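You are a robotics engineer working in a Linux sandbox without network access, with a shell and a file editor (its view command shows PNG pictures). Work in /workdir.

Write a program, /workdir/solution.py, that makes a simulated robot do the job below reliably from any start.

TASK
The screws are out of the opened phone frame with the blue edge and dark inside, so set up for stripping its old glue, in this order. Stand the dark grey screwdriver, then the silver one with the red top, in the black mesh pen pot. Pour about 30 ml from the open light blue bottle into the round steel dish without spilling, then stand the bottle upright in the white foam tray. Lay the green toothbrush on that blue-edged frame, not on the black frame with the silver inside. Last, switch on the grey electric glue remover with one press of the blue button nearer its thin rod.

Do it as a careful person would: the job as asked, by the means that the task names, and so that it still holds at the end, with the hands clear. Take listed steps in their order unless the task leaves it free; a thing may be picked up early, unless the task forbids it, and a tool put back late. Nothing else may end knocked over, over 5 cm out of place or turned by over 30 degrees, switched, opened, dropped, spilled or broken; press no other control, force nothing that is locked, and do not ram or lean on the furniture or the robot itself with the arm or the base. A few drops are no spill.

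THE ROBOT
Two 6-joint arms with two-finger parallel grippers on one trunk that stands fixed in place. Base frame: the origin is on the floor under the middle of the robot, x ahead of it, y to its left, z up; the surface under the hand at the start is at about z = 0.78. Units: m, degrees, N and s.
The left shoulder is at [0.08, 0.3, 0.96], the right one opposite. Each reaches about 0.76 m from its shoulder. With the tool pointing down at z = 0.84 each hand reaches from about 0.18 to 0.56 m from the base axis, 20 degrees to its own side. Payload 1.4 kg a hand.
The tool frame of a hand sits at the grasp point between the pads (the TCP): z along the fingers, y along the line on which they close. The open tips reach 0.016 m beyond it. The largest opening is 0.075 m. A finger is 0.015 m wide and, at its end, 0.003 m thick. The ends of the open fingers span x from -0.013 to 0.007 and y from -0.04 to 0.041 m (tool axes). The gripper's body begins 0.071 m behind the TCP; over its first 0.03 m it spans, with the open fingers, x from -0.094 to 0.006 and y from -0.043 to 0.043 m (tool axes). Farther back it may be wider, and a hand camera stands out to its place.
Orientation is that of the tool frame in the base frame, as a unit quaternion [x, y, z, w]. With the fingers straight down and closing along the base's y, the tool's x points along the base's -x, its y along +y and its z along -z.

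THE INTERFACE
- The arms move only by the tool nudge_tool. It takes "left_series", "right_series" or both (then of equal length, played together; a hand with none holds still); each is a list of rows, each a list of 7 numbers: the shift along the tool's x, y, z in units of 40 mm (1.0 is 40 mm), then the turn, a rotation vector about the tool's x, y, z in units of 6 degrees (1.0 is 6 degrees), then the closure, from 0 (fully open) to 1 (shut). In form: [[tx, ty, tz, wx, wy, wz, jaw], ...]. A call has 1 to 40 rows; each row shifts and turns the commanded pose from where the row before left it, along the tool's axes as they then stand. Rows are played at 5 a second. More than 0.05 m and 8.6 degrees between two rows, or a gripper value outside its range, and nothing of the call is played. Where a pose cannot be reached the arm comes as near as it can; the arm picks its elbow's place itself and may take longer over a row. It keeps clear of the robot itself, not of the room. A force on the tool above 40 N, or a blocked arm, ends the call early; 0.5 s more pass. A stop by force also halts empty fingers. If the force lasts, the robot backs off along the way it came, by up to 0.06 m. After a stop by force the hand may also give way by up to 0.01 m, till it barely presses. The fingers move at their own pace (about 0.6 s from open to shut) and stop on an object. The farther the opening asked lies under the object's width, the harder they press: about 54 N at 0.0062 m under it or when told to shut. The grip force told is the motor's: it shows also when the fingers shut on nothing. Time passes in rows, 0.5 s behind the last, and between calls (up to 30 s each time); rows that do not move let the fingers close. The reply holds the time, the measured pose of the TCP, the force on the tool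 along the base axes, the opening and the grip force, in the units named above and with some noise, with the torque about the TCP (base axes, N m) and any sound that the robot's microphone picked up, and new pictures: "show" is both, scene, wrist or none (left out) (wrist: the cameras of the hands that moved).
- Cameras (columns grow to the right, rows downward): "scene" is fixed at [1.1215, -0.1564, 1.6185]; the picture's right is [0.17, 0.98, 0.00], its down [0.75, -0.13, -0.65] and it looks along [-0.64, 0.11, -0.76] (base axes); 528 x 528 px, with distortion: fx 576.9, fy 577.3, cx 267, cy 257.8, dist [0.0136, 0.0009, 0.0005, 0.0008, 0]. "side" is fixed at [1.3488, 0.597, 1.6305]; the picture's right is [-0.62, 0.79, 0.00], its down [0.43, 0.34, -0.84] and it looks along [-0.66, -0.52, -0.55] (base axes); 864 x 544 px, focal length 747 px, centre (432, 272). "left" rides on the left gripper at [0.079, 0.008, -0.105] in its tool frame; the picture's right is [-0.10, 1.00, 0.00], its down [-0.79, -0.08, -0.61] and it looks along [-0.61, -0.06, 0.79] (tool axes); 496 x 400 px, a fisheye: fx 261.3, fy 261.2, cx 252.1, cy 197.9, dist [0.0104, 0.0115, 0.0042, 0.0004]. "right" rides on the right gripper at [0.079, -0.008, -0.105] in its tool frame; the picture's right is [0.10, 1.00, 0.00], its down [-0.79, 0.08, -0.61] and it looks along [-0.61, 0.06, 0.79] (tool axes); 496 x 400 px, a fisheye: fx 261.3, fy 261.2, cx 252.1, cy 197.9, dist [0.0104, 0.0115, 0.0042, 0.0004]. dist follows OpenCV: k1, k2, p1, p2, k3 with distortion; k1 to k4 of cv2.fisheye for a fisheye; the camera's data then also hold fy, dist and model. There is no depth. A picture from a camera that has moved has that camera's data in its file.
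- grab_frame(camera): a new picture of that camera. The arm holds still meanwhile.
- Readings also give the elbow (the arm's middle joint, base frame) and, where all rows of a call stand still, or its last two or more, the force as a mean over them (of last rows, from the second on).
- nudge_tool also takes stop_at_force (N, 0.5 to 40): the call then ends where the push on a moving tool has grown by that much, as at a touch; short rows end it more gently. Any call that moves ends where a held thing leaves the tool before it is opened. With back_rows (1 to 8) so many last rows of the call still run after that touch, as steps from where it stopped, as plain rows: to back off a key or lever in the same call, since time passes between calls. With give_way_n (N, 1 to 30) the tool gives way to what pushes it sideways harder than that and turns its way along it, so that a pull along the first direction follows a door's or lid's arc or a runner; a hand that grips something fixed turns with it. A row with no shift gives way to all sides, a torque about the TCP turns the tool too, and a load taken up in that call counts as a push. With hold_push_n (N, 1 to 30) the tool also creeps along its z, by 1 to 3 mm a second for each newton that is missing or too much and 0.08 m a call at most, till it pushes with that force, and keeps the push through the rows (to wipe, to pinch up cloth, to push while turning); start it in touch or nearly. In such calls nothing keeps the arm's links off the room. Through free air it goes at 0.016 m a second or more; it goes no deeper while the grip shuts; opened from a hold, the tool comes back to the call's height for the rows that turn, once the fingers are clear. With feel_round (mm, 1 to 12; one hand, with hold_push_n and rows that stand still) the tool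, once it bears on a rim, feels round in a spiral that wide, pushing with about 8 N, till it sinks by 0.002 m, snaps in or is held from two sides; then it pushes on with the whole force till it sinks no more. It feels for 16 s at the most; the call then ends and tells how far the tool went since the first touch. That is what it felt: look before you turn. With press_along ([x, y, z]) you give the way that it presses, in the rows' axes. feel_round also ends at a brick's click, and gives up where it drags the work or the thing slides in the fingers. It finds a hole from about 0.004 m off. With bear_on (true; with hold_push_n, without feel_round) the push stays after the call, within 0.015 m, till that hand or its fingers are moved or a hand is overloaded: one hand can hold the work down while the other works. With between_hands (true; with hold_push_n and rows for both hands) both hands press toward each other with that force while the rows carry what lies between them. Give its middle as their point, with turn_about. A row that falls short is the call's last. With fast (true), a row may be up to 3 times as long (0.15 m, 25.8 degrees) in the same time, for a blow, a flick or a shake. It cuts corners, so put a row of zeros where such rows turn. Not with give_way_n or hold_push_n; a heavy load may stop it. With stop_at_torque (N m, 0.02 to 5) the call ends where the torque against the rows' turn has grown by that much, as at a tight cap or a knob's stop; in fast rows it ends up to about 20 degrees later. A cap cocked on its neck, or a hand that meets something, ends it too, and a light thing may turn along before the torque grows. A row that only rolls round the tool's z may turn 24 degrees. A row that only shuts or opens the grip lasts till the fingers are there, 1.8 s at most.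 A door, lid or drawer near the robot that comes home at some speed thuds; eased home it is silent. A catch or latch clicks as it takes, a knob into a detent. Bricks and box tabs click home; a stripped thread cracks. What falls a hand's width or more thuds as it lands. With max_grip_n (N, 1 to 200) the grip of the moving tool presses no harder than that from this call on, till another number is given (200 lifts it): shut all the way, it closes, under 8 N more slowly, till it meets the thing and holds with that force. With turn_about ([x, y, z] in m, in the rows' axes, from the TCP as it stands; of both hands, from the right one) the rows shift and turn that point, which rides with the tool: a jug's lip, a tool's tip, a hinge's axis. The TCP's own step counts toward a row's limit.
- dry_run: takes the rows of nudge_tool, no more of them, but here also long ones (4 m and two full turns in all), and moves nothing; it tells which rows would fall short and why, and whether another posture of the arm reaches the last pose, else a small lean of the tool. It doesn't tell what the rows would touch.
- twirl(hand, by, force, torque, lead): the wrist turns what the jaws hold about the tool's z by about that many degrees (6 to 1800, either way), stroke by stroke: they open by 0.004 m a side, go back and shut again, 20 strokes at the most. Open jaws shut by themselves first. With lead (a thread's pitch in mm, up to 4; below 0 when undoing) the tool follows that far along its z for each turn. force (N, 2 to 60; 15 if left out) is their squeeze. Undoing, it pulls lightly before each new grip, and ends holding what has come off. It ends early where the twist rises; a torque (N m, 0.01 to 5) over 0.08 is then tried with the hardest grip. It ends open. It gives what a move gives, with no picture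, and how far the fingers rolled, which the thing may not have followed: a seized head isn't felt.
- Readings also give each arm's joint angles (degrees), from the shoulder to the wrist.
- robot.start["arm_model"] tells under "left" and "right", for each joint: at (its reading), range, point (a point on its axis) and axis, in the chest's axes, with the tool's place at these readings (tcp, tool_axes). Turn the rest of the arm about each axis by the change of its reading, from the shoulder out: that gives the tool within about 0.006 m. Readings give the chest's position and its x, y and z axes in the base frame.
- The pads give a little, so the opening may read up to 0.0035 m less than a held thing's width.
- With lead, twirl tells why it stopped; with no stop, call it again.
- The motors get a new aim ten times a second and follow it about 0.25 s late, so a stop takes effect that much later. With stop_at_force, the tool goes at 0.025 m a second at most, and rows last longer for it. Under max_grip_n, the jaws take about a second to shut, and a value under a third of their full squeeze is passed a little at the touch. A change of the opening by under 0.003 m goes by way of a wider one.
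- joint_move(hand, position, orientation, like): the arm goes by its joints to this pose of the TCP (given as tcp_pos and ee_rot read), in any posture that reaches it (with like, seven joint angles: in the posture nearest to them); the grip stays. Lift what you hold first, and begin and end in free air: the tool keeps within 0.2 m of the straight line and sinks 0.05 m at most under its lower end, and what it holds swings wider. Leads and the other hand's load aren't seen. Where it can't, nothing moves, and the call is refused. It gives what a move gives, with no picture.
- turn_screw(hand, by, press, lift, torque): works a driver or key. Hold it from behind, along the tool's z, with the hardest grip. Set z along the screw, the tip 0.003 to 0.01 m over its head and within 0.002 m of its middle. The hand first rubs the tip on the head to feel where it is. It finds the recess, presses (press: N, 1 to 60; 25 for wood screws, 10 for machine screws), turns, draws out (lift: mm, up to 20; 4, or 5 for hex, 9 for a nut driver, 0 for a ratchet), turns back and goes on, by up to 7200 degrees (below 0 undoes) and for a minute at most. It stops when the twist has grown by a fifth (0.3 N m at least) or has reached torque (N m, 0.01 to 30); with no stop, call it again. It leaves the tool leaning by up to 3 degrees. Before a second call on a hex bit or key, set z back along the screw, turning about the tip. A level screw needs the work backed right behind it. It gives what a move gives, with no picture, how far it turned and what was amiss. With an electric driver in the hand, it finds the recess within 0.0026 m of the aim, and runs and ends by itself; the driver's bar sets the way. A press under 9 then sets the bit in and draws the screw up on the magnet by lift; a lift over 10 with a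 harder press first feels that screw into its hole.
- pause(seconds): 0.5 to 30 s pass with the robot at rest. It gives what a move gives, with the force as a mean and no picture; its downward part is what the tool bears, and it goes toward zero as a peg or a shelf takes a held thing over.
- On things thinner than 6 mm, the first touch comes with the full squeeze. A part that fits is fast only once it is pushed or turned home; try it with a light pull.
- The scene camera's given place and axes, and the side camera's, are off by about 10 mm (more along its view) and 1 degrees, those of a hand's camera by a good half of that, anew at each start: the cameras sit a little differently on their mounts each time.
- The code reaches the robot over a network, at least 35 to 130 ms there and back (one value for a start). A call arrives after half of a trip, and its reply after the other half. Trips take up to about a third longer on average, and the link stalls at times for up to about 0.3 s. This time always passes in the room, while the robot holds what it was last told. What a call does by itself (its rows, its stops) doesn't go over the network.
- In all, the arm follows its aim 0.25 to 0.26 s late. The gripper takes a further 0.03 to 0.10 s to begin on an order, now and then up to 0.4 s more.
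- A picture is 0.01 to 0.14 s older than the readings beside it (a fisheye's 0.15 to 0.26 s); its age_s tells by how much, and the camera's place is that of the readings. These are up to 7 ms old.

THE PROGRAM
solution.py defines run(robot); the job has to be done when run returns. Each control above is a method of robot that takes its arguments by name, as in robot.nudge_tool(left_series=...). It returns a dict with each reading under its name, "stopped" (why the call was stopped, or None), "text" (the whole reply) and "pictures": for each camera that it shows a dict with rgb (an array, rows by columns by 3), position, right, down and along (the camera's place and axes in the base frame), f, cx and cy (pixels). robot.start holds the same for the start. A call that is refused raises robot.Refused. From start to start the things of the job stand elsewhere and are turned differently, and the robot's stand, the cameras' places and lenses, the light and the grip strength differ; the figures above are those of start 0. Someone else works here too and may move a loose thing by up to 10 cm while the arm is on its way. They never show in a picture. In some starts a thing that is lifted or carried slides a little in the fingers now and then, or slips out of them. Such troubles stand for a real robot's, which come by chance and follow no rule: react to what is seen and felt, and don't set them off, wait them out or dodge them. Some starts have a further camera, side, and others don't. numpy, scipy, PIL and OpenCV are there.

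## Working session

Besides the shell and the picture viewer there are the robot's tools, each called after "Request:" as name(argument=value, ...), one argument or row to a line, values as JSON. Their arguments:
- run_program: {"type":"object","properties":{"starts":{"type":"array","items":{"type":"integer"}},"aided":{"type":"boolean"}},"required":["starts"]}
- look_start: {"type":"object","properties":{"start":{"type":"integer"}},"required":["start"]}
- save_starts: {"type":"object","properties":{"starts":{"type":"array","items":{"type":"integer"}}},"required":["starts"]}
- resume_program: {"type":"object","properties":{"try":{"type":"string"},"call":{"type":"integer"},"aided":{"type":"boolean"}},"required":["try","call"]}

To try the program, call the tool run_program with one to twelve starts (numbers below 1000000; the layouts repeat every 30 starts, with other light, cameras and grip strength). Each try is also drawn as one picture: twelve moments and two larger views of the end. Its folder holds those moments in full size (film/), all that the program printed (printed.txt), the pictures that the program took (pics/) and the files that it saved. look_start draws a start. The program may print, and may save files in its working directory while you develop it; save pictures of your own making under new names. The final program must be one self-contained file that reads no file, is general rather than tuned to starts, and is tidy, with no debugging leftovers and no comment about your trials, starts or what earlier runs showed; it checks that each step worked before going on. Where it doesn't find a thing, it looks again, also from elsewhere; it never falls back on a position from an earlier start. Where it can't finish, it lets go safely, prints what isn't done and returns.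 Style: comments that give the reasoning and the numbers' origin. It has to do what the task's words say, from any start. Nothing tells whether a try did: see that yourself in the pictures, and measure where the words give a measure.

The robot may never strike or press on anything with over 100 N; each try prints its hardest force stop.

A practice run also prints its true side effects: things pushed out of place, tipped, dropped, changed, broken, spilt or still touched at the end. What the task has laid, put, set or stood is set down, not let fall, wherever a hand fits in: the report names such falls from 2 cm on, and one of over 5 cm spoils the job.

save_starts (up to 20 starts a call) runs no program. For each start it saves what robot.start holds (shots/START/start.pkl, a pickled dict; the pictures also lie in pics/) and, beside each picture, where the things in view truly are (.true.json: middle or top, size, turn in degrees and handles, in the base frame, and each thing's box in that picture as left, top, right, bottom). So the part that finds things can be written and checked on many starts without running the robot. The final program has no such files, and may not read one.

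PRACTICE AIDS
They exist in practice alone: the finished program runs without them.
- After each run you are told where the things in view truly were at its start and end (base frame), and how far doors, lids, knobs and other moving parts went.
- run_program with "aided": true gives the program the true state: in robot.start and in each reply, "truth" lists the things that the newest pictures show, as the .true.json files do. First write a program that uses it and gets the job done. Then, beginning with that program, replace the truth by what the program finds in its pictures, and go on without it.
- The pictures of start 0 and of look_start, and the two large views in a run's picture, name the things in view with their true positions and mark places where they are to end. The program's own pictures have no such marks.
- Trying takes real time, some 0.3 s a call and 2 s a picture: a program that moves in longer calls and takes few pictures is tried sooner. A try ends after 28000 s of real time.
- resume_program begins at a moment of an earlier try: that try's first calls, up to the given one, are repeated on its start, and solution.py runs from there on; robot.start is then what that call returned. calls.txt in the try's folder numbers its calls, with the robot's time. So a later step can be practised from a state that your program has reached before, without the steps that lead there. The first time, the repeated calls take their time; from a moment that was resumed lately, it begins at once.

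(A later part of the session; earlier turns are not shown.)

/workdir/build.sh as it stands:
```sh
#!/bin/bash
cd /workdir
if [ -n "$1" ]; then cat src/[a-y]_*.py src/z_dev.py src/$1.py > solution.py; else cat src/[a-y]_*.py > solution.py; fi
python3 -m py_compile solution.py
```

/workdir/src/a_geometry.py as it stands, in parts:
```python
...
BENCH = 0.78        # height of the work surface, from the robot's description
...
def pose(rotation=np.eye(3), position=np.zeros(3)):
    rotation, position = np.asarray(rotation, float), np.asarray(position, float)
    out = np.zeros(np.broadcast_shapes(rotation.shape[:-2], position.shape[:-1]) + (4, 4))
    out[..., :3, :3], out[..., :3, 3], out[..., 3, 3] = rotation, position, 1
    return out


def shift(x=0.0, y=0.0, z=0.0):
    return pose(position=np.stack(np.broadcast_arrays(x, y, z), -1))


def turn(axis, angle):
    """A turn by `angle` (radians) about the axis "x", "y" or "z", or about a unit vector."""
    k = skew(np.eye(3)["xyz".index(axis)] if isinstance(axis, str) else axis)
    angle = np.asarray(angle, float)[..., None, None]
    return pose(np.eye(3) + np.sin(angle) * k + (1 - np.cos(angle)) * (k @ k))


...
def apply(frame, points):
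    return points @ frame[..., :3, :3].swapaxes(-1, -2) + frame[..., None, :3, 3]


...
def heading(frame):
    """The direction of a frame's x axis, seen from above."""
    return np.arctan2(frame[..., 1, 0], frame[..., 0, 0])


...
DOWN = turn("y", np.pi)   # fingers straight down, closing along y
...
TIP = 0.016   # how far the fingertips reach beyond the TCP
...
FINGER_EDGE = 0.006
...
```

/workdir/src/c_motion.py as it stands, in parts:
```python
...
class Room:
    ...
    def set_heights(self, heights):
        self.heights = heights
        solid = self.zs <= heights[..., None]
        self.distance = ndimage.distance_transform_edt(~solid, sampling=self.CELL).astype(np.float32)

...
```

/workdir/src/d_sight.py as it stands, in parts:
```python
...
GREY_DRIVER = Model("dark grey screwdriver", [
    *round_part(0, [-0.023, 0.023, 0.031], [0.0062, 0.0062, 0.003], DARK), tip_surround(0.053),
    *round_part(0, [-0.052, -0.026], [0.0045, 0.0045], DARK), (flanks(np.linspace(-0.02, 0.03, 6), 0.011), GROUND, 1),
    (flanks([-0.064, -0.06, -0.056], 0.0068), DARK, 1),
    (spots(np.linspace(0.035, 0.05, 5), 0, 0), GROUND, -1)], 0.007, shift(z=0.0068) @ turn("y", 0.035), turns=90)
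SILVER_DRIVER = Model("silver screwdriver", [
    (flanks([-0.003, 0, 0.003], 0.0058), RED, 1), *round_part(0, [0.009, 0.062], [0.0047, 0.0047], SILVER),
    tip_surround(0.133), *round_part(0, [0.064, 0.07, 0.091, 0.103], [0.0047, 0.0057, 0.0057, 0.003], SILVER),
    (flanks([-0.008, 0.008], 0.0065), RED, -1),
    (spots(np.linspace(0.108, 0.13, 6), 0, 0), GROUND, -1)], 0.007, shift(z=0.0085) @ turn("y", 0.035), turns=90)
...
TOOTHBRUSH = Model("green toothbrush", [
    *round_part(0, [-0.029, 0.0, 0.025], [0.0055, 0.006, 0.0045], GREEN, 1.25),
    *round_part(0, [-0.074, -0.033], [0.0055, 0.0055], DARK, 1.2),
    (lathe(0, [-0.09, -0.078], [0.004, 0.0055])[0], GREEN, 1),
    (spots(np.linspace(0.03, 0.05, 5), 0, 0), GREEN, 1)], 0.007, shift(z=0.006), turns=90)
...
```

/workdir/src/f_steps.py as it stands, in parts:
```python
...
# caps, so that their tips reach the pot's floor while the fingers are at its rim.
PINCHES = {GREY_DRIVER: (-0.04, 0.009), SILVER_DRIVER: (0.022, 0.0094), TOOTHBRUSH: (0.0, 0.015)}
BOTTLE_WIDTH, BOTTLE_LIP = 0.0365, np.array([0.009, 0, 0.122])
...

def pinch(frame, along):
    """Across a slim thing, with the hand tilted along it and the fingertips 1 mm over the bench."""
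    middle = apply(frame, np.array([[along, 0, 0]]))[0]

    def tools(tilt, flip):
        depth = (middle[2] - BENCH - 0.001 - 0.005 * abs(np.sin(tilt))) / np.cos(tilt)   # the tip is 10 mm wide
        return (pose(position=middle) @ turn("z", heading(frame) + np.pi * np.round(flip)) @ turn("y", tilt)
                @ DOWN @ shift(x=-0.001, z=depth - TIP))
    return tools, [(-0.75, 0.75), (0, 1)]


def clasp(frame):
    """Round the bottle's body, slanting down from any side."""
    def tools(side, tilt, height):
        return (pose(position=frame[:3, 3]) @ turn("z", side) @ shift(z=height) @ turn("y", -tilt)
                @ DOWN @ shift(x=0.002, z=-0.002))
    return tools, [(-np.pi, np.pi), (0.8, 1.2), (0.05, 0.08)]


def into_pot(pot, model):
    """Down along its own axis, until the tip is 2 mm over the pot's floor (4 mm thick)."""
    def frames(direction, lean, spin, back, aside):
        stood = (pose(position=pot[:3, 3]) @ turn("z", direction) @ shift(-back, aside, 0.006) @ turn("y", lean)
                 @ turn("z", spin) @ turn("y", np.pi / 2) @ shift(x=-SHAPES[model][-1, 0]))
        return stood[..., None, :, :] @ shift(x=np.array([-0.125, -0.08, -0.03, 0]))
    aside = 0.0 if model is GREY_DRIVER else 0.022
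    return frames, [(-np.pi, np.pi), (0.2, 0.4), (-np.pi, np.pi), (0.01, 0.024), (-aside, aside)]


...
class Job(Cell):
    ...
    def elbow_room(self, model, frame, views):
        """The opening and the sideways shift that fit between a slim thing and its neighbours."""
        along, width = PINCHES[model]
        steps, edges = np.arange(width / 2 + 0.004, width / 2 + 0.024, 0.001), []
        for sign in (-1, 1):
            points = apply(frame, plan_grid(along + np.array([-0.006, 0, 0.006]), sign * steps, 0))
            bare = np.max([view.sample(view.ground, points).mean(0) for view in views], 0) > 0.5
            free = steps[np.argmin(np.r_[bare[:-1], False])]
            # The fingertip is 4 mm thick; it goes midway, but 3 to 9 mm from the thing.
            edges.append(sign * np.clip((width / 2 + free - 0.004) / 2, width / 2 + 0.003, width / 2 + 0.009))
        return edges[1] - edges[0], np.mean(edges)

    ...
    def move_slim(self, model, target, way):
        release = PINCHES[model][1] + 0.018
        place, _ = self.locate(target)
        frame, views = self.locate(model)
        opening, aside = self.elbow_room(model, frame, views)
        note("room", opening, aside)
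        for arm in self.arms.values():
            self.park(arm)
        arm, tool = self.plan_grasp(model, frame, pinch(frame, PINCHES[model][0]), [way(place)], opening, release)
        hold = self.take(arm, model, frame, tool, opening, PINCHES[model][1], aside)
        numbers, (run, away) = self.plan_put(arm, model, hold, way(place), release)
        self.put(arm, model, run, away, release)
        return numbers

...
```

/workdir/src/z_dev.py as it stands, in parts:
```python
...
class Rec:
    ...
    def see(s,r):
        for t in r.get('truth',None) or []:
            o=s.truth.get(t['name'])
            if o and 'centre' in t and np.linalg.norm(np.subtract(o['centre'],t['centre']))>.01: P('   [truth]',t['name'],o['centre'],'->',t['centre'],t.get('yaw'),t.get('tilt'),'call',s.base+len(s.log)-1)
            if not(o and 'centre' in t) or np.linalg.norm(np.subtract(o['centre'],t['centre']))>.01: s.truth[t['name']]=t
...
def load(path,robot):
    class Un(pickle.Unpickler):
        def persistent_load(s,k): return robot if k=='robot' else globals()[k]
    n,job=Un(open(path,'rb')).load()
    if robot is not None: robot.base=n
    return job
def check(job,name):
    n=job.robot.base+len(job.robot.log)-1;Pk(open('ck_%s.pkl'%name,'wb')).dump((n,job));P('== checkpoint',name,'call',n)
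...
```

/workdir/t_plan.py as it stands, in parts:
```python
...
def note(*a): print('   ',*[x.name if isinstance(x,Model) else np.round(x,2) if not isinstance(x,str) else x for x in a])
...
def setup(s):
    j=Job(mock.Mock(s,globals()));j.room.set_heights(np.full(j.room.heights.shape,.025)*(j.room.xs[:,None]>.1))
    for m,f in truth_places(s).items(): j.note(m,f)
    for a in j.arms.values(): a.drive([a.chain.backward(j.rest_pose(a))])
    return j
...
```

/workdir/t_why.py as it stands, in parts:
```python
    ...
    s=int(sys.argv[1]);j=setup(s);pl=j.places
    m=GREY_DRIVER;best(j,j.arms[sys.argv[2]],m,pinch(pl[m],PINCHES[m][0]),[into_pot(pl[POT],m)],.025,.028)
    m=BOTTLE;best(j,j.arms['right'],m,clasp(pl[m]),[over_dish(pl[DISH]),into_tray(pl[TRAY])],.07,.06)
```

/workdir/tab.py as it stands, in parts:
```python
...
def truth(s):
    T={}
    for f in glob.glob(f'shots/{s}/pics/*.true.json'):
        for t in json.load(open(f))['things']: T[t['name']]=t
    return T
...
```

```bash
cd /workdir; python3 - <<'E'
F='src/f_steps.py'
s=open(F).read()
a=s.index('def pinch(');b=s.index('def clasp(')
s=s[:a]+'''def pinch(frame, along, width, most):
    """Across a slim thing, with the hand tilted along it and the fingertips 1 mm over the bench."""
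    middle = apply(frame, np.array([[along, 0, 0]]))[0]

    def tools(tilt, flip):
        # Where the thing's axis crosses a finger's two edges, from the corner at the straight one.
        # The tip is 10 mm wide and the other edge slants by 0.59.
        up = middle[2] - BENCH - 0.001 + 0.01 * np.minimum(np.sin(tilt), 0)
        ends = up * np.tan(tilt), (up - 0.01 * np.sin(tilt)) * np.tan(tilt - 0.59) - 0.01 * np.cos(tilt)
        return (pose(position=middle) @ turn("z", heading(frame) + np.pi * np.round(flip))
                @ shift(x=np.mean(ends, 0), z=-up) @ turn("y", -tilt) @ DOWN @ shift(x=-FINGER_EDGE, z=-TIP))
    return tools, [(-min(most, 0.6), most), (0, 1)]


'''+s[b:]
s=s.replace('''PINCHES = {GREY_DRIVER: (-0.04, 0.009), SILVER_DRIVER: (0.022, 0.0094), TOOTHBRUSH: (0.0, 0.015)}''','''PINCHES = {GREY_DRIVER: (-0.059, 0.0175, 0.75), SILVER_DRIVER: (0.026, 0.0094, 0.45), TOOTHBRUSH: (0.0, 0.015, 0.75)}''')
s=s.replace('''along, width = PINCHES[model]''','along, width, _ = PINCHES[model]').replace('pinch(frame, PINCHES[model][0])','pinch(frame, *PINCHES[model])')
s=s.replace('stood[..., None, :, :] @ shift(x=np.array([-0.125, -0.08, -0.03, 0]))','shift(z=np.array([0.115, 0.03, 0])) @ stood[..., None, :, :]')
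s=s.replace('release = PINCHES[model][1] + 0.018','release = PINCHES[model][1] + 0.012')
s=s.replace('(0.01, 0.024), (-aside','(0.005, 0.028), (-aside')
open(F,'w').write(s)
E
sed -i 's/pinch(pl\[m\],PINCHES\[m\]\[0\])/pinch(pl[m],*PINCHES[m])/' t_plan.py t_why.py
python3 - <<'E'
s=open('/workdir/t_plan.py').read()
s=s.replace("j.room.set_heights(np.full(j.room.heights.shape,.025)*(j.room.xs[:,None]>.1))","""h=np.load('runs/012_start0/h.npy');T0,T=tab.truth(0)['blue phone frame']['centre'],tab.truth(s)['blue phone frame']['centre']
    h[(np.hypot(j.room.xs[:,None]-.62,j.room.ys+.29)<.07)]=0;h[(np.hypot(j.room.xs[:,None]-.47,j.room.ys-.026)<.06)]=0
    if s%30==15:
        X=np.stack(np.broadcast_arrays(j.room.xs[:,None]-T[0],j.room.ys-T[1]),-1)@turn('z',np.pi/4)[:2,:2].T+T0[:2]
        h=ndimage.map_coordinates(h,np.moveaxis((X-[j.room.xs[0],j.room.ys[0]])/.008,-1,0),order=0)
    else: h=ndimage.shift(h,(np.array(T)-T0)[:2]/.008,order=0)
    j.room.set_heights(h)""")
open('/workdir/t_plan.py','w').write(s)
E
python3 t_why.py 0 left | head -9; python3 t_plan.py $(seq 0 29) 2>&1 | grep -v -- '-1[01]\.' | awk '/plan/{printf "%s %s %s %s | ", $2, $(NF>0?0:0)~/ left /?"L":"R", gensub(/.* (left|right) ([-0-9.]+) \[ *([-0-9.]+) +([-0-9.]+).*/,"\\2 (\\3 \\4)",1), ""} /^[0-9]+$/{printf "\n%s: ",$1}'
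```

```text
dark grey screwdriver left 0.56 [ 0.34   0.594 -0.075  0.38   3.142  0.026  0.   ]
   tcp [415. 135. 855.] tilt  20 q [ 24.  24. 104.  35.  80. -30.] slack 0.92 gap   56 body   68 cam  126 limb  136 fing   56 load    -
   tcp [427. 119. 798.] tilt  20 q [ 25.  33. 104.  25.  80. -28.] slack 1.09 gap    9 body    9 cam   70 limb   77 fing    9 load    -
   tcp [ 476.   26. 1005.] tilt  86 q [ 46.  14. 125. -44. 132.   4.] slack 0.78 gap   24 body  126 cam   63 limb  162 fing  121 load   24
   tcp [476.  26. 920.] tilt  86 q [ 46.  29. 130. -63. 132.   4.] slack 0.43 gap    9 body   47 cam   40 limb  160 fing   37 load    9
   tcp [476.  26. 890.] tilt  86 q [ 46.  35. 130. -70. 132.   4.] slack 0.32 gap    9 body   25 cam   10 limb  134 fing    9 load    9
   tcp [461.  27. 892.] tilt  86 q [ 48.  33. 133. -71. 133.   4.] slack 0.30 gap    9 body   38 cam   11 limb  135 fing    9 load    -
   tcp [ 461.   27. 1007.] tilt  86 q [ 48.  12. 127. -44. 133.   4.] slack 0.77 gap   77 body  132 cam   77 limb  157 fing  123 load    -
light blue bottle right 0.38 [ 0.199  0.934  0.076  1.678 -1.861 -0.164  0.084  0.008  0.684]

0: dark L 0.56 (0.34 0.59)  | silver L 0.89 (0. 0.93)  | green L 1.08 (0.6 0.19)  | light R 0.38 (-0.35 1.02)  | 
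1: dark L 0.56 (0.34 0.8)  | silver L 0.86 (0.01 0.76)  | green L 1.08 (0.35 0.31)  | light R 0.38 (-0.56 1.01)  | 
2: dark L 0.56 (0.35 0.75)  | silver L 0.87 (0.02 0.78)  | green L 1.08 (0.6 0.3)  | light R 0.08 (-0.95 1.02)  | 
3: dark L 0.3 (0.4 0.72)  | silver L 0.88 (0.01 0.75)  | green L 1.08 (0.49 0.02)  | light R 0.38 (1.13 1.)  | 
4: dark L 0.73 (0.25 0.77)  | silver L 0.88 (0. 0.77)  | green L 1.08 (0.49 0.16)  | light R 0.38 (-0.04 0.99)  | 
5: dark L -0.18 (0.44 0.89)  | silver L 0.88 (0.02 0.74)  | green L 1.08 (0.6 0.06)  | light R 0.02 (0.33 0.9)  | 
6: dark L 0.55 (0.35 0.63)  | silver L 0.88 (0. 0.98)  | green L 1.08 (0.61 0.22)  | light R 0.34 (-0.34 0.83)  | 
7: dark L 0.0 (0.44 0.98)  | silver L 0.89 (0. 0.79)  | green L 1.08 (0.61 0.26)  | light R 0.38 (0.27 1.)  | 
8: dark L 0.57 (0.34 0.61)  | silver L 0.88 (0.02 0.99)  | green L 1.08 (0.49 0.16)  | light R 0.38 (0.38 0.89)  | 
9: dark L 0.54 (0.35 0.56)  | silver L 0.88 (0.01 0.97)  | green L 1.08 (0.6 0.13)  | light R 0.38 (-0.53 0.93)  | 
10: dark L 0.56 (0.35 0.75)  | silver L 0.87 (0.02 0.78)  | green L 1.08 (0.6 0.27)  | light R 0.38 (-0.61 0.94)  | 
11: dark L 0.55 (0.35 0.98)  | silver L 0.88 (0.01 0.97)  | green L 1.08 (0.6 0.3)  | light R 0.39 (-0.45 1.01)  | 
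12: dark L -0.27 (0.15 0.82)  | silver L 0.86 (0.03 0.99)  | green L 1.08 (0.6 0.)  | light R 0.34 (-0.65 0.96)  | 
13: dark L 0.53 (0.32 0.61)  | silver L 0.94 (-0.06 0.53)  | green L 1.08 (0.13 0.25)  | light R 0.34 (-0.04 1.03)  | 
14: dark L 0.52 (0.36 0.77)  | silver L 0.88 (0. 0.77)  | green L 1.08 (0.61 0.42)  | light R 0.35 (0.09 1.1)  | 
15: dark L -1.47 (0.66 0.77)  | dark R 0.54 (0.29 0.03)  | silver R 0.14 (0.21 0.87)  | green R 1.08 (-0.29 0.)  | light R 0.39 (-0.76 0.92)  | 
16: dark L 0.55 (0.35 0.67)  | silver L 0.86 (0.03 0.83)  | green L 1.08 (0.35 0.36)  | light R 0.37 (-0.33 0.97)  | 
17: dark L 0.46 (0.37 0.6)  | silver L 0.97 (-0.08 0.94)  | green L 1.08 (0.61 0.1)  | light R 0.39 (-0.7 0.95)  | 
18: dark L 0.63 (0.32 0.56)  | silver L 0.87 (0.03 0.83)  | green L 1.08 (0.6 0.14)  | light R 0.38 (0.41 0.99)  | 
19: dark L 1.09 (0.52 0.36)  | dark R 0.87 (0.46 0.33)  | silver L 0.88 (0.01 0.75)  | green L 1.08 (0.35 0.3)  | light R 0.39 (0.93 1.)  | 
20: dark L 0.29 (0.39 0.86)  | silver L 0.88 (0.02 0.74)  | green L 1.08 (0.6 0.18)  | light R 0.36 (-0.45 0.85)  | 
21: dark L 0.49 (0.37 0.7)  | silver L 0.96 (-0.07 0.94)  | green L 1.08 (0.61 0.1)  | light R 0.38 (1.11 0.85)  | 
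22: dark L -0.07 (0.22 0.54)  | silver L 0.88 (0.01 0.97)  | green L 1.08 (0.6 0.5)  | light R 0.35 (0.23 1.07)  | 
23: dark L 0.83 (0.56 0.39)  | dark R -5.63 (0.63 0.19)  | silver L 0.85 (0.04 0.68)  | green L 1.08 (0.23 0.32)  | light R 0.39 (-1.18 0.98)  | 
24: dark L 0.66 (0.29 0.87)  | silver L 0.88 (0.02 0.93)  | green L 1.08 (0.35 0.2)  | light R 0.28 (-0.71 1.03)  | 
25: dark L 0.56 (0.35 0.74)  | silver L 0.88 (0.01 0.76)  | green L 1.08 (0.6 0.37)  | light R 0.38 (0.02 0.99)  | 
26: dark L 0.56 (0.34 0.8)  | silver L 0.86 (0.01 0.71)  | green L 1.08 (0.35 0.48)  | light R 0.38 (-0.47 1.)  | 
27: dark L 1.13 (0.56 0.31)  | silver L 0.87 (0.01 0.72)  | green L 1.08 (0.6 0.28)  | light R 0.34 (0.51 0.83)  | 
28: dark L 0.09 (0.42 0.98)  | silver L 0.86 (0.03 0.7)  | green L 1.08 (0.6 0.)  | light R 0.39 (-0.21 0.95)  | 
29: dark L 0.56 (0.34 0.8)  | silver L 0.88 (0.01 0.97)  | green L 1.08 (0.48 0.32)  | light R 0.39 (-0.66 0.96)  | 
```

```bash
cd /workdir
./build.sh z_exp
```

```text
(no output)
```

Request:
run_program(
  starts=[0],
  aided=true,
)

```text
start 0: the program ran to its end; ended at 347 s after 187 calls; force stops 0; side effects: none; picture: runs/013_start0/film.png
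truly, at the start (base frame, m): grey precision screwdriver middle [0.395, 0.164, 0.787], turned 125.0 degrees; pen pot middle [0.47, 0.026, 0.829], turned 82.0 degrees; silver precision screwdriver middle [0.486, 0.262, 0.786], turned -148.0 degrees; alcohol bottle middle [0.619, -0.291, 0.841], turned -57.0 degrees; steel screw dish middle [0.64, -0.17, 0.792], turned -90.0 degrees; foam screen tray top [0.72, -0.32, 0.784], turned -90.0 degrees; cleaning toothbrush middle [0.528, 0.168, 0.786], turned -56.0 degrees; blue phone frame middle [0.448, -0.13, 0.786], turned -123.0 degrees; glue remover power button middle [0.454, -0.221, 0.807], slid to -0.0 (shut 0.0, open 0.002); glue remover speed button middle [0.413, -0.223, 0.807], slid to -0.0 (shut 0.0, open 0.002); electric glue remover middle [0.421, -0.223, 0.794], turned 3.0 degrees; black phone frame middle [0.433, -0.394, 0.784], turned -90.0 degrees; screen glue tube middle [0.517, 0.316, 0.79], turned -138.0 degrees; phone middle [0.445, 0.41, 0.784], turned -82.0 degrees; peeled screen film middle [0.511, -0.313, 0.78], its own corners [[0.436, -0.267, 0.78], [0.428, -0.333, 0.78], [0.588, -0.365, 0.78], [0.591, -0.293, 0.781]], 100% lying open; silver screwdriver swivel top middle [0.544, 0.297, 0.789], turned to -0.0 degrees (shut 0.0, open 360.0)
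truly, at the end (base frame, m): grey precision screwdriver middle [0.401, 0.017, 0.83], turned 89.0 degrees; pen pot middle [0.408, 0.011, 0.829], turned 81.0 degrees; silver precision screwdriver middle [0.417, 0.009, 0.837], turned 84.0 degrees; alcohol bottle middle [0.619, -0.291, 0.841], turned -57.0 degrees; steel screw dish middle [0.64, -0.17, 0.792], turned -90.0 degrees; foam screen tray top [0.72, -0.32, 0.784], turned -90.0 degrees; cleaning toothbrush middle [0.45, -0.128, 0.795], turned -21.0 degrees; blue phone frame middle [0.448, -0.13, 0.786], turned -123.0 degrees; glue remover power button middle [0.454, -0.221, 0.807], slid to -0.0 (shut 0.0, open 0.002); glue remover speed button middle [0.413, -0.223, 0.807], slid to -0.0 (shut 0.0, open 0.002); electric glue remover middle [0.421, -0.222, 0.794], turned 3.0 degrees; glue remover rod middle [0.524, -0.217, 0.794], turned to 12115.4 degrees (shut 0.0, open 360.0); peeled screen film middle [0.511, -0.313, 0.78], its own corners [[0.436, -0.267, 0.78], [0.428, -0.333, 0.78], [0.588, -0.365, 0.78], [0.591, -0.293, 0.781]], 100% lying open; red rubber band middle [0.573, -0.273, 0.781]; work mat middle [0.461, -0.142, 0.781], turned -90.0 degrees; black phone frame middle [0.433, -0.394, 0.784], turned -90.0 degrees
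truly, parts that move: glue remover power button slides from 0 (shut) to 2 (open) mm: -0 at the start, -0 to 1.5 on the way, -0 at the end; glue remover speed button slides from 0 (shut) to 2 (open) mm: -0 at the start, -0 to -0 on the way, -0 at the end; silver screwdriver swivel top turns from 0 (shut) to 360 (open) degrees: -0 at the start, -0 to 0.1 on the way, 0.1 at the end; glue remover rod turns from 0 (shut) to 360 (open) degrees: 0 at the start, 0 to 12115.4 on the way, 12115.4 at the end; contact cleaner spray button slides from 0 (shut) to 2 (open) mm: -0 at the start, -0 to -0 on the way, -0 at the end; grey screwdriver swivel top turns from 0 (shut) to 360 (open) degrees: -0 at the start, -0.4 to 0.1 on the way, 0.1 at the end; screen heater dial turns from 0 (shut) to 180 (open) degrees: 0 at the start, 0 to 0 on the way, 0 at the end; screen heater switch turns from -9 (shut) to 9 (open) degrees: -9 at the start, -9 to -9 on the way, -9 at the end
```

```bash
cd /workdir; cat runs/013_start0/out.txt | cut -c1-220
```

```text
   [truth] yellow rubber band [0.62, 0.053, 0.784] -> [0.63, 0.051, 0.786] None None call 15
   [truth] orange rubber band [0.601, 0.022, 0.782] -> [0.613, -0.005, 0.781] None None call 16
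   [truth] phone [0.445, 0.41, 0.784] -> [0.435, 0.66, 0.784] -6.0 0 call 17
   [truth] phone [0.435, 0.66, 0.784] -> [0.445, 0.41, 0.784] -82.0 0 call 18
   [truth] phone [0.445, 0.41, 0.784] -> [0.435, 0.66, 0.784] -6.0 0 call 18
   [truth] orange rubber band [0.613, -0.005, 0.781] -> [0.601, 0.022, 0.782] None None call 19
   [truth] orange rubber band [0.601, 0.022, 0.782] -> [0.613, -0.005, 0.781] None None call 19
   [truth] orange rubber band [0.613, -0.005, 0.781] -> [0.601, 0.022, 0.782] None None call 20
   [truth] orange rubber band [0.601, 0.022, 0.782] -> [0.613, -0.005, 0.781] None None call 20
   [truth] phone [0.435, 0.66, 0.784] -> [0.445, 0.41, 0.784] -82.0 0 call 21
   [truth] orange rubber band [0.613, -0.005, 0.781] -> [0.601, 0.022, 0.782] None None call 22
   [truth] orange rubber band [0.601, 0.022, 0.782] -> [0.613, -0.005, 0.781] None None call 22
   [truth] orange rubber band [0.613, -0.005, 0.781] -> [0.601, 0.022, 0.782] None None call 23
   [truth] yellow rubber band [0.63, 0.051, 0.786] -> [0.62, 0.053, 0.784] None None call 23
  36   45 dark grey screwdriver (391.7 173.1 786.8 |126)
  36   45 silver screwdriver (536.6 310.9 788.5 |-147)
  36   45 green toothbrush (522.5 180.3 786.0 |-54)
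  36   45 pen pot (470.5 37.9 780.0 |0)
  36   45 light blue bottle (629.6 -273.4 780.0 |0)
  36   45 steel dish (644.7 -152.1 780.0 |0)
  36   45 white foam tray (730.1 -299.4 780.0 |-89)
  36   45 blue-edged phone frame (453.2 -119.8 780.0 |-31)
  36   45 glue remover (462.2 -208.7 780.0 |5)
== checkpoint stand_grey_driver call 36
   [truth] pen pot [0.47, 0.026, 0.829] -> [0.42, 0.017, 0.829] 82.0 0 call 37
   [truth] orange rubber band [0.601, 0.022, 0.782] -> [0.613, -0.005, 0.781] None None call 37
   [truth] pen pot [0.42, 0.017, 0.829] -> [0.408, 0.015, 0.829] 82.0 0 call 38
   [truth] orange rubber band [0.613, -0.005, 0.781] -> [0.601, 0.022, 0.782] None None call 38
   [truth] orange rubber band [0.601, 0.022, 0.782] -> [0.613, -0.005, 0.781] None None call 38
   [truth] orange rubber band [0.613, -0.005, 0.781] -> [0.601, 0.022, 0.782] None None call 39
  40   46 locate pen pot 0.8257 (408.9 25.4 780.0 |0)
   [truth] orange rubber band [0.601, 0.022, 0.782] -> [0.613, -0.005, 0.781] None None call 41
   [truth] orange rubber band [0.613, -0.005, 0.781] -> [0.601, 0.022, 0.782] None None call 42
   [truth] orange rubber band [0.601, 0.022, 0.782] -> [0.613, -0.005, 0.781] None None call 42
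  44   46 locate pen pot 0.9146 (407.1 24.8 780.0 |0)
   [truth] pink rubber band [0.623, 0.037, 0.781] -> [0.608, 0.221, 0.785] None None call 48
  48   46 locate dark grey screwdriver 0.8925 (391.2 172.9 786.8 |127)
  48   46 room 0.0355 0.0000
  49   47 plan dark grey screwdriver left 0.5403 [ 0.353  0.711 -1.391  0.391 -3.142  0.025  0.   ]
  49   47 plan dark grey screwdriver right -11.0000 [ 0.423  0.418  0.485  0.27  -0.854  0.011  0.   ]
  51   47 hover dark grey screwdriver 0.9477 (392.8 168.9 786.8 |126)
   [truth] orange rubber band [0.613, -0.005, 0.781] -> [0.601, 0.022, 0.782] None None call 53
  58   47 down dark grey screwdriver 0.0030 (425.6 126.9 799.5 |127)
  59   47 shut dark grey screwdriver 0.0171
   [truth] grey precision screwdriver [0.395, 0.164, 0.787] -> [0.39, 0.165, 0.819] 125.0 1 call 60
   [truth] grey screwdriver swivel top [0.429, 0.115, 0.789] -> [0.424, 0.116, 0.82] None None call 60
  61   47 lifted dark grey screwdriver 0.0171 <v001 left>
  61   47 put dark grey screwdriver left 0.5876 [-1.471  0.397 -3.133  0.026  0.   ]
   [truth] grey precision screwdriver [0.39, 0.165, 0.819] -> [0.402, 0.017, 0.957] 92.0 67 call 62
   [truth] grey screwdriver swivel top [0.424, 0.116, 0.82] -> [0.403, -0.007, 1.011] None None call 62
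   [truth] orange rubber band [0.601, 0.022, 0.782] -> [0.613, -0.005, 0.781] None None call 62
   [truth] orange rubber band [0.613, -0.005, 0.781] -> [0.601, 0.022, 0.782] None None call 63
   [truth] orange rubber band [0.601, 0.022, 0.782] -> [0.613, -0.005, 0.781] None None call 63
   [truth] orange rubber band [0.613, -0.005, 0.781] -> [0.601, 0.022, 0.782] None None call 64
   [truth] orange rubber band [0.601, 0.022, 0.782] -> [0.613, -0.005, 0.781] None None call 64
   [truth] orange rubber band [0.613, -0.005, 0.781] -> [0.601, 0.022, 0.782] None None call 65
   [truth] orange rubber band [0.601, 0.022, 0.782] -> [0.613, -0.005, 0.781] None None call 65
   [truth] orange rubber band [0.613, -0.005, 0.781] -> [0.601, 0.022, 0.782] None None call 66
   [truth] orange rubber band [0.601, 0.022, 0.782] -> [0.613, -0.005, 0.781] None None call 66
  66   48 above dark grey screwdriver 0.0171 <v002 left> <v003 scene> <v004 side>
   [truth] grey precision screwdriver [0.402, 0.017, 0.957] -> [0.404, 0.018, 0.85] 92.0 67 call 67
   [truth] grey screwdriver swivel top [0.403, -0.007, 1.011] -> [0.405, -0.006, 0.905] None None call 67
   [truth] orange rubber band [0.613, -0.005, 0.781] -> [0.601, 0.022, 0.782] None None call 67
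   [truth] orange rubber band [0.601, 0.022, 0.782] -> [0.613, -0.005, 0.781] None None call 67
   [truth] grey precision screwdriver [0.404, 0.018, 0.85] -> [0.403, 0.019, 0.839] 93.0 67 call 68
   [truth] grey screwdriver swivel top [0.405, -0.006, 0.905] -> [0.404, -0.004, 0.893] None None call 68
   [truth] orange rubber band [0.613, -0.005, 0.781] -> [0.601, 0.022, 0.782] None None call 68
   [truth] orange rubber band [0.601, 0.022, 0.782] -> [0.613, -0.005, 0.781] None None call 68
   [truth] orange rubber band [0.613, -0.005, 0.781] -> [0.601, 0.022, 0.782] None None call 69
   [truth] orange rubber band [0.601, 0.022, 0.782] -> [0.613, -0.005, 0.781] None None call 69
   [truth] orange rubber band [0.613, -0.005, 0.781] -> [0.601, 0.022, 0.782] None None call 70
   [truth] orange rubber band [0.601, 0.022, 0.782] -> [0.613, -0.005, 0.781] None None call 70
   [truth] orange rubber band [0.613, -0.005, 0.781] -> [0.601, 0.022, 0.782] None None call 71
   [truth] orange rubber band [0.601, 0.022, 0.782] -> [0.613, -0.005, 0.781] None None call 71
   [truth] orange rubber band [0.613, -0.005, 0.781] -> [0.601, 0.022, 0.782] None None call 72
   [truth] orange rubber band [0.601, 0.022, 0.782] -> [0.613, -0.005, 0.781] None None call 72
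  72   48 there dark grey screwdriver 0.0013 <v005 left> <v006 scene> <v007 side>
   [truth] grey precision screwdriver [0.403, 0.019, 0.839] -> [0.403, 0.017, 0.829] 92.0 58 call 73
   [truth] grey screwdriver swivel top [0.404, -0.004, 0.893] -> [0.404, -0.015, 0.879] None None call 73
   [truth] orange rubber band [0.613, -0.005, 0.781] -> [0.601, 0.022, 0.782] None None call 73
   [truth] orange rubber band [0.601, 0.022, 0.782] -> [0.613, -0.005, 0.781] None None call 73
   [truth] orange rubber band [0.613, -0.005, 0.781] -> [0.601, 0.022, 0.782] None None call 74
   [truth] orange rubber band [0.601, 0.022, 0.782] -> [0.613, -0.005, 0.781] None None call 74
   [truth] orange rubber band [0.613, -0.005, 0.781] -> [0.601, 0.022, 0.782] None None call 75
   [truth] orange rubber band [0.601, 0.022, 0.782] -> [0.613, -0.005, 0.781] None None call 77
  77   48 after <v008 left>
== checkpoint stand_silver_driver call 77
   [truth] orange rubber band [0.613, -0.005, 0.781] -> [0.601, 0.022, 0.782] None None call 78
  81   48 locate pen pot 0.9104 (408.4 19.8 780.0 |0)
  85   49 locate silver screwdriver 0.9405 (534.8 312.8 788.5 |-147)
  85   49 room 0.0214 0.0030
  86   50 plan silver screwdriver left 0.5240 [-0.05   0.776 -1.677  0.205 -1.951  0.019  0.019]
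  86   50 plan silver screwdriver right -11.0000 [-0.066  0.551  0.168  0.246  2.672  0.016 -0.007]
  88   50 hover silver screwdriver 0.9751 (536.3 313.4 788.5 |-147)
  98   50 down silver screwdriver 0.0007 (513.5 295.3 797.0 |-147)
  99   50 shut silver screwdriver 0.0086
   [truth] silver precision screwdriver [0.486, 0.262, 0.786] -> [0.483, 0.261, 0.817] -149.0 1 call 100
   [truth] silver screwdriver swivel top [0.544, 0.297, 0.789] -> [0.542, 0.296, 0.818] None None call 100
 101   50 lifted silver screwdriver 0.0086 <v009 left>
 101   51 put silver screwdriver left 0.5400 [-1.619  0.2   -1.974  0.018  0.019]
   [truth] silver precision screwdriver [0.483, 0.261, 0.817] -> [0.425, 0.018, 0.969] 87.0 85 call 102
   [truth] silver screwdriver swivel top [0.542, 0.296, 0.818] -> [0.424, 0.004, 1.036] None None call 102
   [truth] orange rubber band [0.601, 0.022, 0.782] -> [0.613, -0.005, 0.781] None None call 102
   [truth] orange rubber band [0.613, -0.005, 0.781] -> [0.601, 0.022, 0.782] None None call 103
   [truth] orange rubber band [0.601, 0.022, 0.782] -> [0.613, -0.005, 0.781] None None call 103
   [truth] orange rubber band [0.613, -0.005, 0.781] -> [0.601, 0.022, 0.782] None None call 104
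 106   51 above silver screwdriver 0.0086 <v010 left> <v011 scene> <v012 side>
   [truth] silver precision screwdriver [0.425, 0.018, 0.969] -> [0.426, 0.015, 0.86] 88.0 85 call 107
   [truth] silver screwdriver swivel top [0.424, 0.004, 1.036] -> [0.426, 0.0, 0.927] None None call 107
   [truth] orange rubber band [0.601, 0.022, 0.782] -> [0.613, -0.005, 0.781] None None call 107
   [truth] orange rubber band [0.613, -0.005, 0.781] -> [0.601, 0.022, 0.782] None None call 108
   [truth] orange rubber band [0.601, 0.022, 0.782] -> [0.613, -0.005, 0.781] None None call 108
   [truth] silver precision screwdriver [0.426, 0.015, 0.86] -> [0.426, 0.015, 0.85] 85.0 85 call 109
   [truth] silver screwdriver swivel top [0.426, 0.0, 0.927] -> [0.425, 0.001, 0.917] None None call 109
   [truth] orange rubber band [0.613, -0.005, 0.781] -> [0.601, 0.022, 0.782] None None call 109
   [truth] orange rubber band [0.601, 0.022, 0.782] -> [0.613, -0.005, 0.781] None None call 109
   [truth] orange rubber band [0.613, -0.005, 0.781] -> [0.601, 0.022, 0.782] None None call 110
   [truth] orange rubber band [0.601, 0.022, 0.782] -> [0.613, -0.005, 0.781] None None call 110
   [truth] orange rubber band [0.613, -0.005, 0.781] -> [0.601, 0.022, 0.782] None None call 111
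   [truth] orange rubber band [0.601, 0.022, 0.782] -> [0.613, -0.005, 0.781] None None call 111
   [truth] orange rubber band [0.613, -0.005, 0.781] -> [0.601, 0.022, 0.782] None None call 112
   [truth] orange rubber band [0.601, 0.022, 0.782] -> [0.613, -0.005, 0.781] None None call 112
 112   51 there silver screwdriver 0.0009 <v013 left> <v014 scene> <v015 side>
   [truth] silver precision screwdriver [0.426, 0.015, 0.85] -> [0.417, 0.009, 0.837] 84.0 56 call 113
   [truth] silver screwdriver swivel top [0.425, 0.001, 0.917] -> [0.413, -0.029, 0.894] None None call 113
   [truth] orange rubber band [0.613, -0.005, 0.781] -> [0.601, 0.022, 0.782] None None call 113
   [truth] orange rubber band [0.601, 0.022, 0.782] -> [0.613, -0.005, 0.781] None None call 113
   [truth] orange rubber band [0.613, -0.005, 0.781] -> [0.601, 0.022, 0.782] None None call 114
   [truth] orange rubber band [0.601, 0.022, 0.782] -> [0.613, -0.005, 0.781] None None call 114
   [truth] orange rubber band [0.613, -0.005, 0.781] -> [0.601, 0.022, 0.782] None None call 115
   [truth] orange rubber band [0.601, 0.022, 0.782] -> [0.613, -0.005, 0.781] None None call 115
   [truth] orange rubber band [0.613, -0.005, 0.781] -> [0.601, 0.022, 0.782] None None call 116
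 117   51 after <v016 left>
== checkpoint lay_toothbrush call 117
 122   52 locate blue-edged phone frame 0.9740 (453.1 -118.3 780.0 |-32)
 127   52 locate green toothbrush 0.9355 (523.2 181.2 786.0 |-54)
 127   52 room 0.0270 -0.0030
 128   52 plan green toothbrush left 1.0704 [0.506 0.19  0.474 0.2  ]
 128   53 plan green toothbrush right -11.0000 [-0.179  0.746  0.733 -0.186]
 130   53 hover green toothbrush 0.9324 (523.0 179.9 786.0 |-54)
 139   53 down green toothbrush 0.0022 (516.2 183.5 795.8 |126)
 140   53 shut green toothbrush 0.0125
   [truth] cleaning toothbrush [0.528, 0.168, 0.786] -> [0.52, 0.165, 0.817] -54.0 2 call 141
 142   53 lifted green toothbrush 0.0125 <v017 left>
 142   53 put green toothbrush left 1.1335 [0.194 0.2  ]
   [truth] cleaning toothbrush [0.52, 0.165, 0.817] -> [0.452, -0.128, 0.843] -21.0 2 call 143
 147   53 above green toothbrush 0.0125 <v018 left> <v019 scene> <v020 side>
   [truth] cleaning toothbrush [0.452, -0.128, 0.843] -> [0.451, -0.13, 0.813] -21.0 2 call 148
   [truth] cleaning toothbrush [0.451, -0.13, 0.813] -> [0.45, -0.129, 0.798] -21.0 2 call 149
 153   54 there green toothbrush 0.0015 <v021 left> <v022 scene> <v023 side>
 158   54 after <v024 left>
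== checkpoint switch_on call 158
 163   54 locate glue remover 0.9517 (462.1 -209.2 780.0 |5)
 164   54 plan left -10.2592 [ 1.171  0.445 -0.3  ]
 164   54 plan right 1.1497 [-1.    -0.     0.001]
 166   55 hover glue remover 0.9833 (462.0 -207.2 780.0 |5)
 176   55 press 0.0020 [ 0.    -0.001  0.004]  [-0.3, -0.2, 1.3]
 177   55 press 0.0040 [ 0.    -0.     0.002]  [-0.8, -0.2, 2.0]
 178   55 press 0.0060 [-0. -0. -0.]  [-1.6, -1.1, 2.7]
 179   55 press 0.0080 [ 0.001 -0.    -0.001]  [0.4, 0.4, 1.0]
 180   55 press 0.0100 [ 0.001  0.    -0.003]  [0.1, -0.2, 1.2]
   [call 181] None {'heard': 'click'}
 181   55 press 0.0120 [ 0.001  0.    -0.004]  [0.2, 0.0, 2.2]
 182   55 press 0.0140 [ 0.001 -0.    -0.004]  [-0.1, -0.8, 2.2]
 183   55 press 0.0160 [ 0.001 -0.    -0.004]  [0.3, -0.8, 4.2]
 184   55 press 0.0180 [ 0.001  0.    -0.004]  [0.1, -0.9, 3.8]
 187   55 after <v025 right>
== checkpoint end call 187
```

View /workdir/runs/013_start0/film.png

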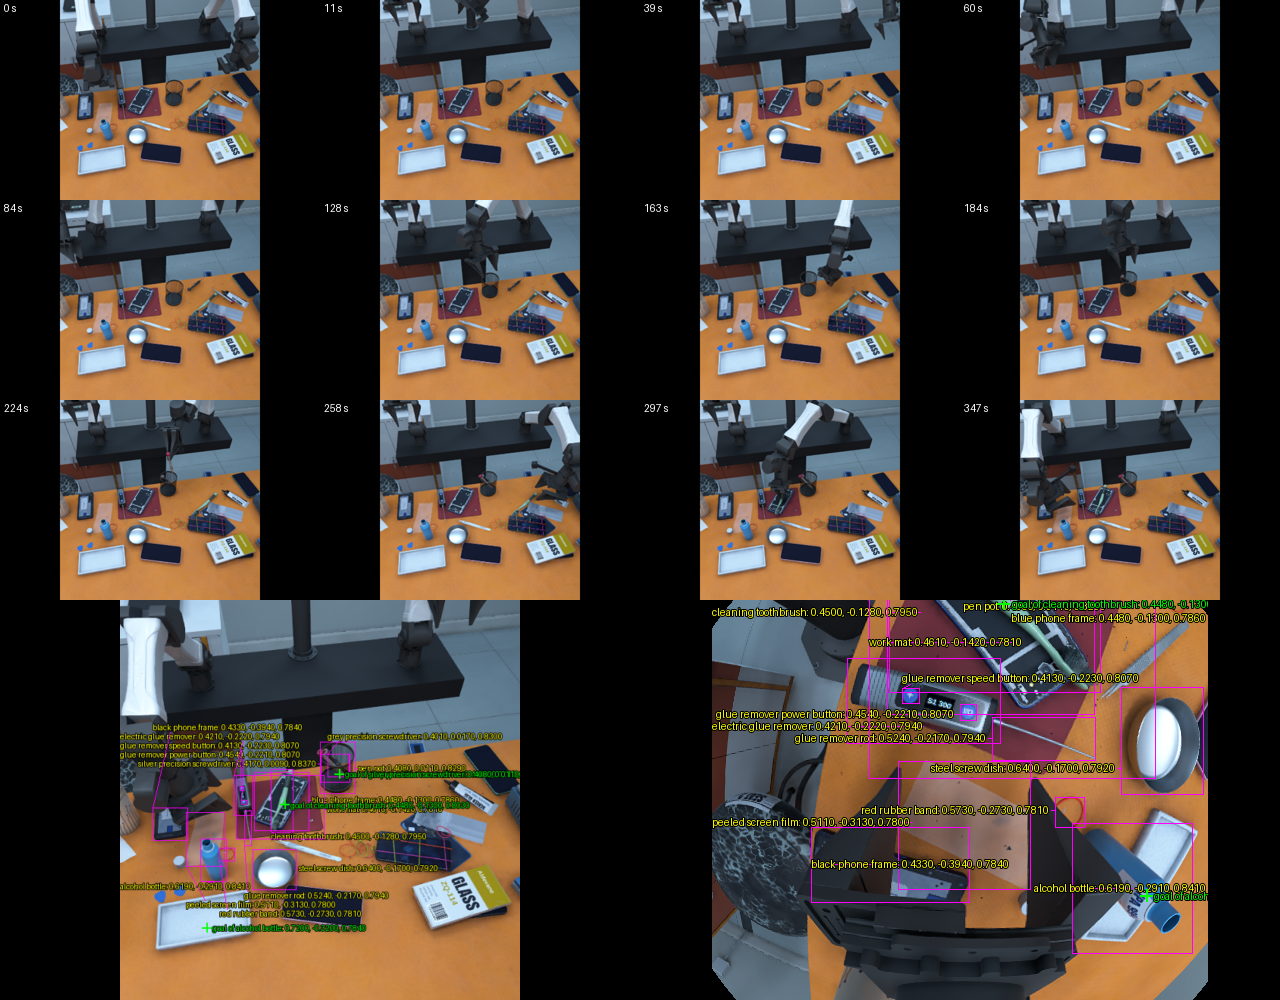

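```bash
cd /workdir; sed -i "s/if o and 'centre' in t and np.linalg/if o and 'centre' in t and not any(w in t['name'] for w in('band','swivel')) and t['name']!='phone' and np.linalg/" src/z_dev.py
cat > sheet.py <<'E'
import sys,cv2,numpy as np
d=sys.argv[1];ims=[]
for a in sys.argv[3:]:
    im=cv2.imread(f'{d}/v{int(a):03d}.png' if a.isdigit() else f'{d}/{a}');im=cv2.resize(im,None,fx=400/im.shape[0],fy=400/im.shape[0],interpolation=cv2.INTER_AREA)
    o=np.zeros((400,496,3),np.uint8);w=im.shape[1];im=im[:,max(0,(w-496)//2):][:,:496];o[:,:im.shape[1]]=im;cv2.putText(o,a,(5,20),0,.6,(0,255,255),2);ims.append(o)
n=int(sys.argv[2])
while len(ims)%n: ims.append(0*ims[0])
cv2.imwrite('view/s.png',np.vstack([np.hstack(ims[i:i+n]) for i in range(0,len(ims),n)]))
E
python3 sheet.py runs/013_start0 3 1 2 5 8 13 16; python3 - <<'E'
import pickle,numpy as np
L=pickle.load(open('/workdir/runs/013_start0/log.pkl','rb'))
for i in range(35,41):
    n,k,r=L[i];print(i,n,r['time'],r['left_tcp_pos'],r['right_tcp_pos'],[len(v) for kk,v in k.items() if 'series' in kk])
print(L[181][2]['text'][-300:]);print([ (i,r.get('heard')) for i,(n,k,r) in enumerate(L) if r.get('heard')])
print([t for t in L[-1][2]['truth'] if 'bottle' in t['name'] or 'dish' in t['name']])
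E
ls runs/013_start0/pics | wc -l; cat runs/013_start0/printed.txt; head -5 runs/013_start0/calls.txt | cut -c1-200
```

```text
35 nudge_tool 94.0 [0.2778, 0.3012, 1.1148] [0.2346, -0.1113, 0.9213] [1]
36 nudge_tool 99.9 [0.2778, 0.3013, 1.1149] [0.2613, -0.3086, 1.1029] [16]
37 nudge_tool 128.4 [0.4202, 0.0003, 0.933] [0.2616, -0.3088, 1.1041] [23]
38 nudge_tool 129.2 [0.4204, -0.0, 0.9333] [0.2616, -0.3088, 1.1041] [1]
39 nudge_tool 131.7 [0.3902, 0.0714, 0.9021] [0.2616, -0.3088, 1.1042] [9]
40 nudge_tool 132.5 [0.3901, 0.0716, 0.9018] [0.2616, -0.3088, 1.1042] [1]
ight_grip_force: 39.2
right_joint angles: [5.2, 41.5, 0.0, 84.6, 55.9, 89.6, 63.6]
right_elbow: [0.254, -0.2819, 1.1578]
right joints allow a turn about the tool's z of: [50.0, -190.0]
chest position: [-0.0, 0.0001, 0.9599]
chest axes: [[1.0, 0.0, 0.0], [0.0, 1.0, 0.0], [0.0, 0.0, 1.0]]
heard: click
[(181, 'click')]
[{'name': 'alcohol bottle', 'centre': [0.619, -0.291, 0.841], 'size': [0.037, 0.037, 0.123], 'yaw': -57.0, 'tilt': 0, 'foot_top_z': [0.78, 0.903]}, {'name': 'steel screw dish', 'centre': [0.64, -0.17, 0.792], 'size': [0.092, 0.09, 0.025], 'yaw': -90.0, 'tilt': 0, 'foot_top_z': [0.78, 0.805]}]
130
1 0.3 s dry_run
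2 2.9 s nudge_tool
3 3.0 s dry_run
4 5.5 s nudge_tool
5 5.6 s grab_frame
```

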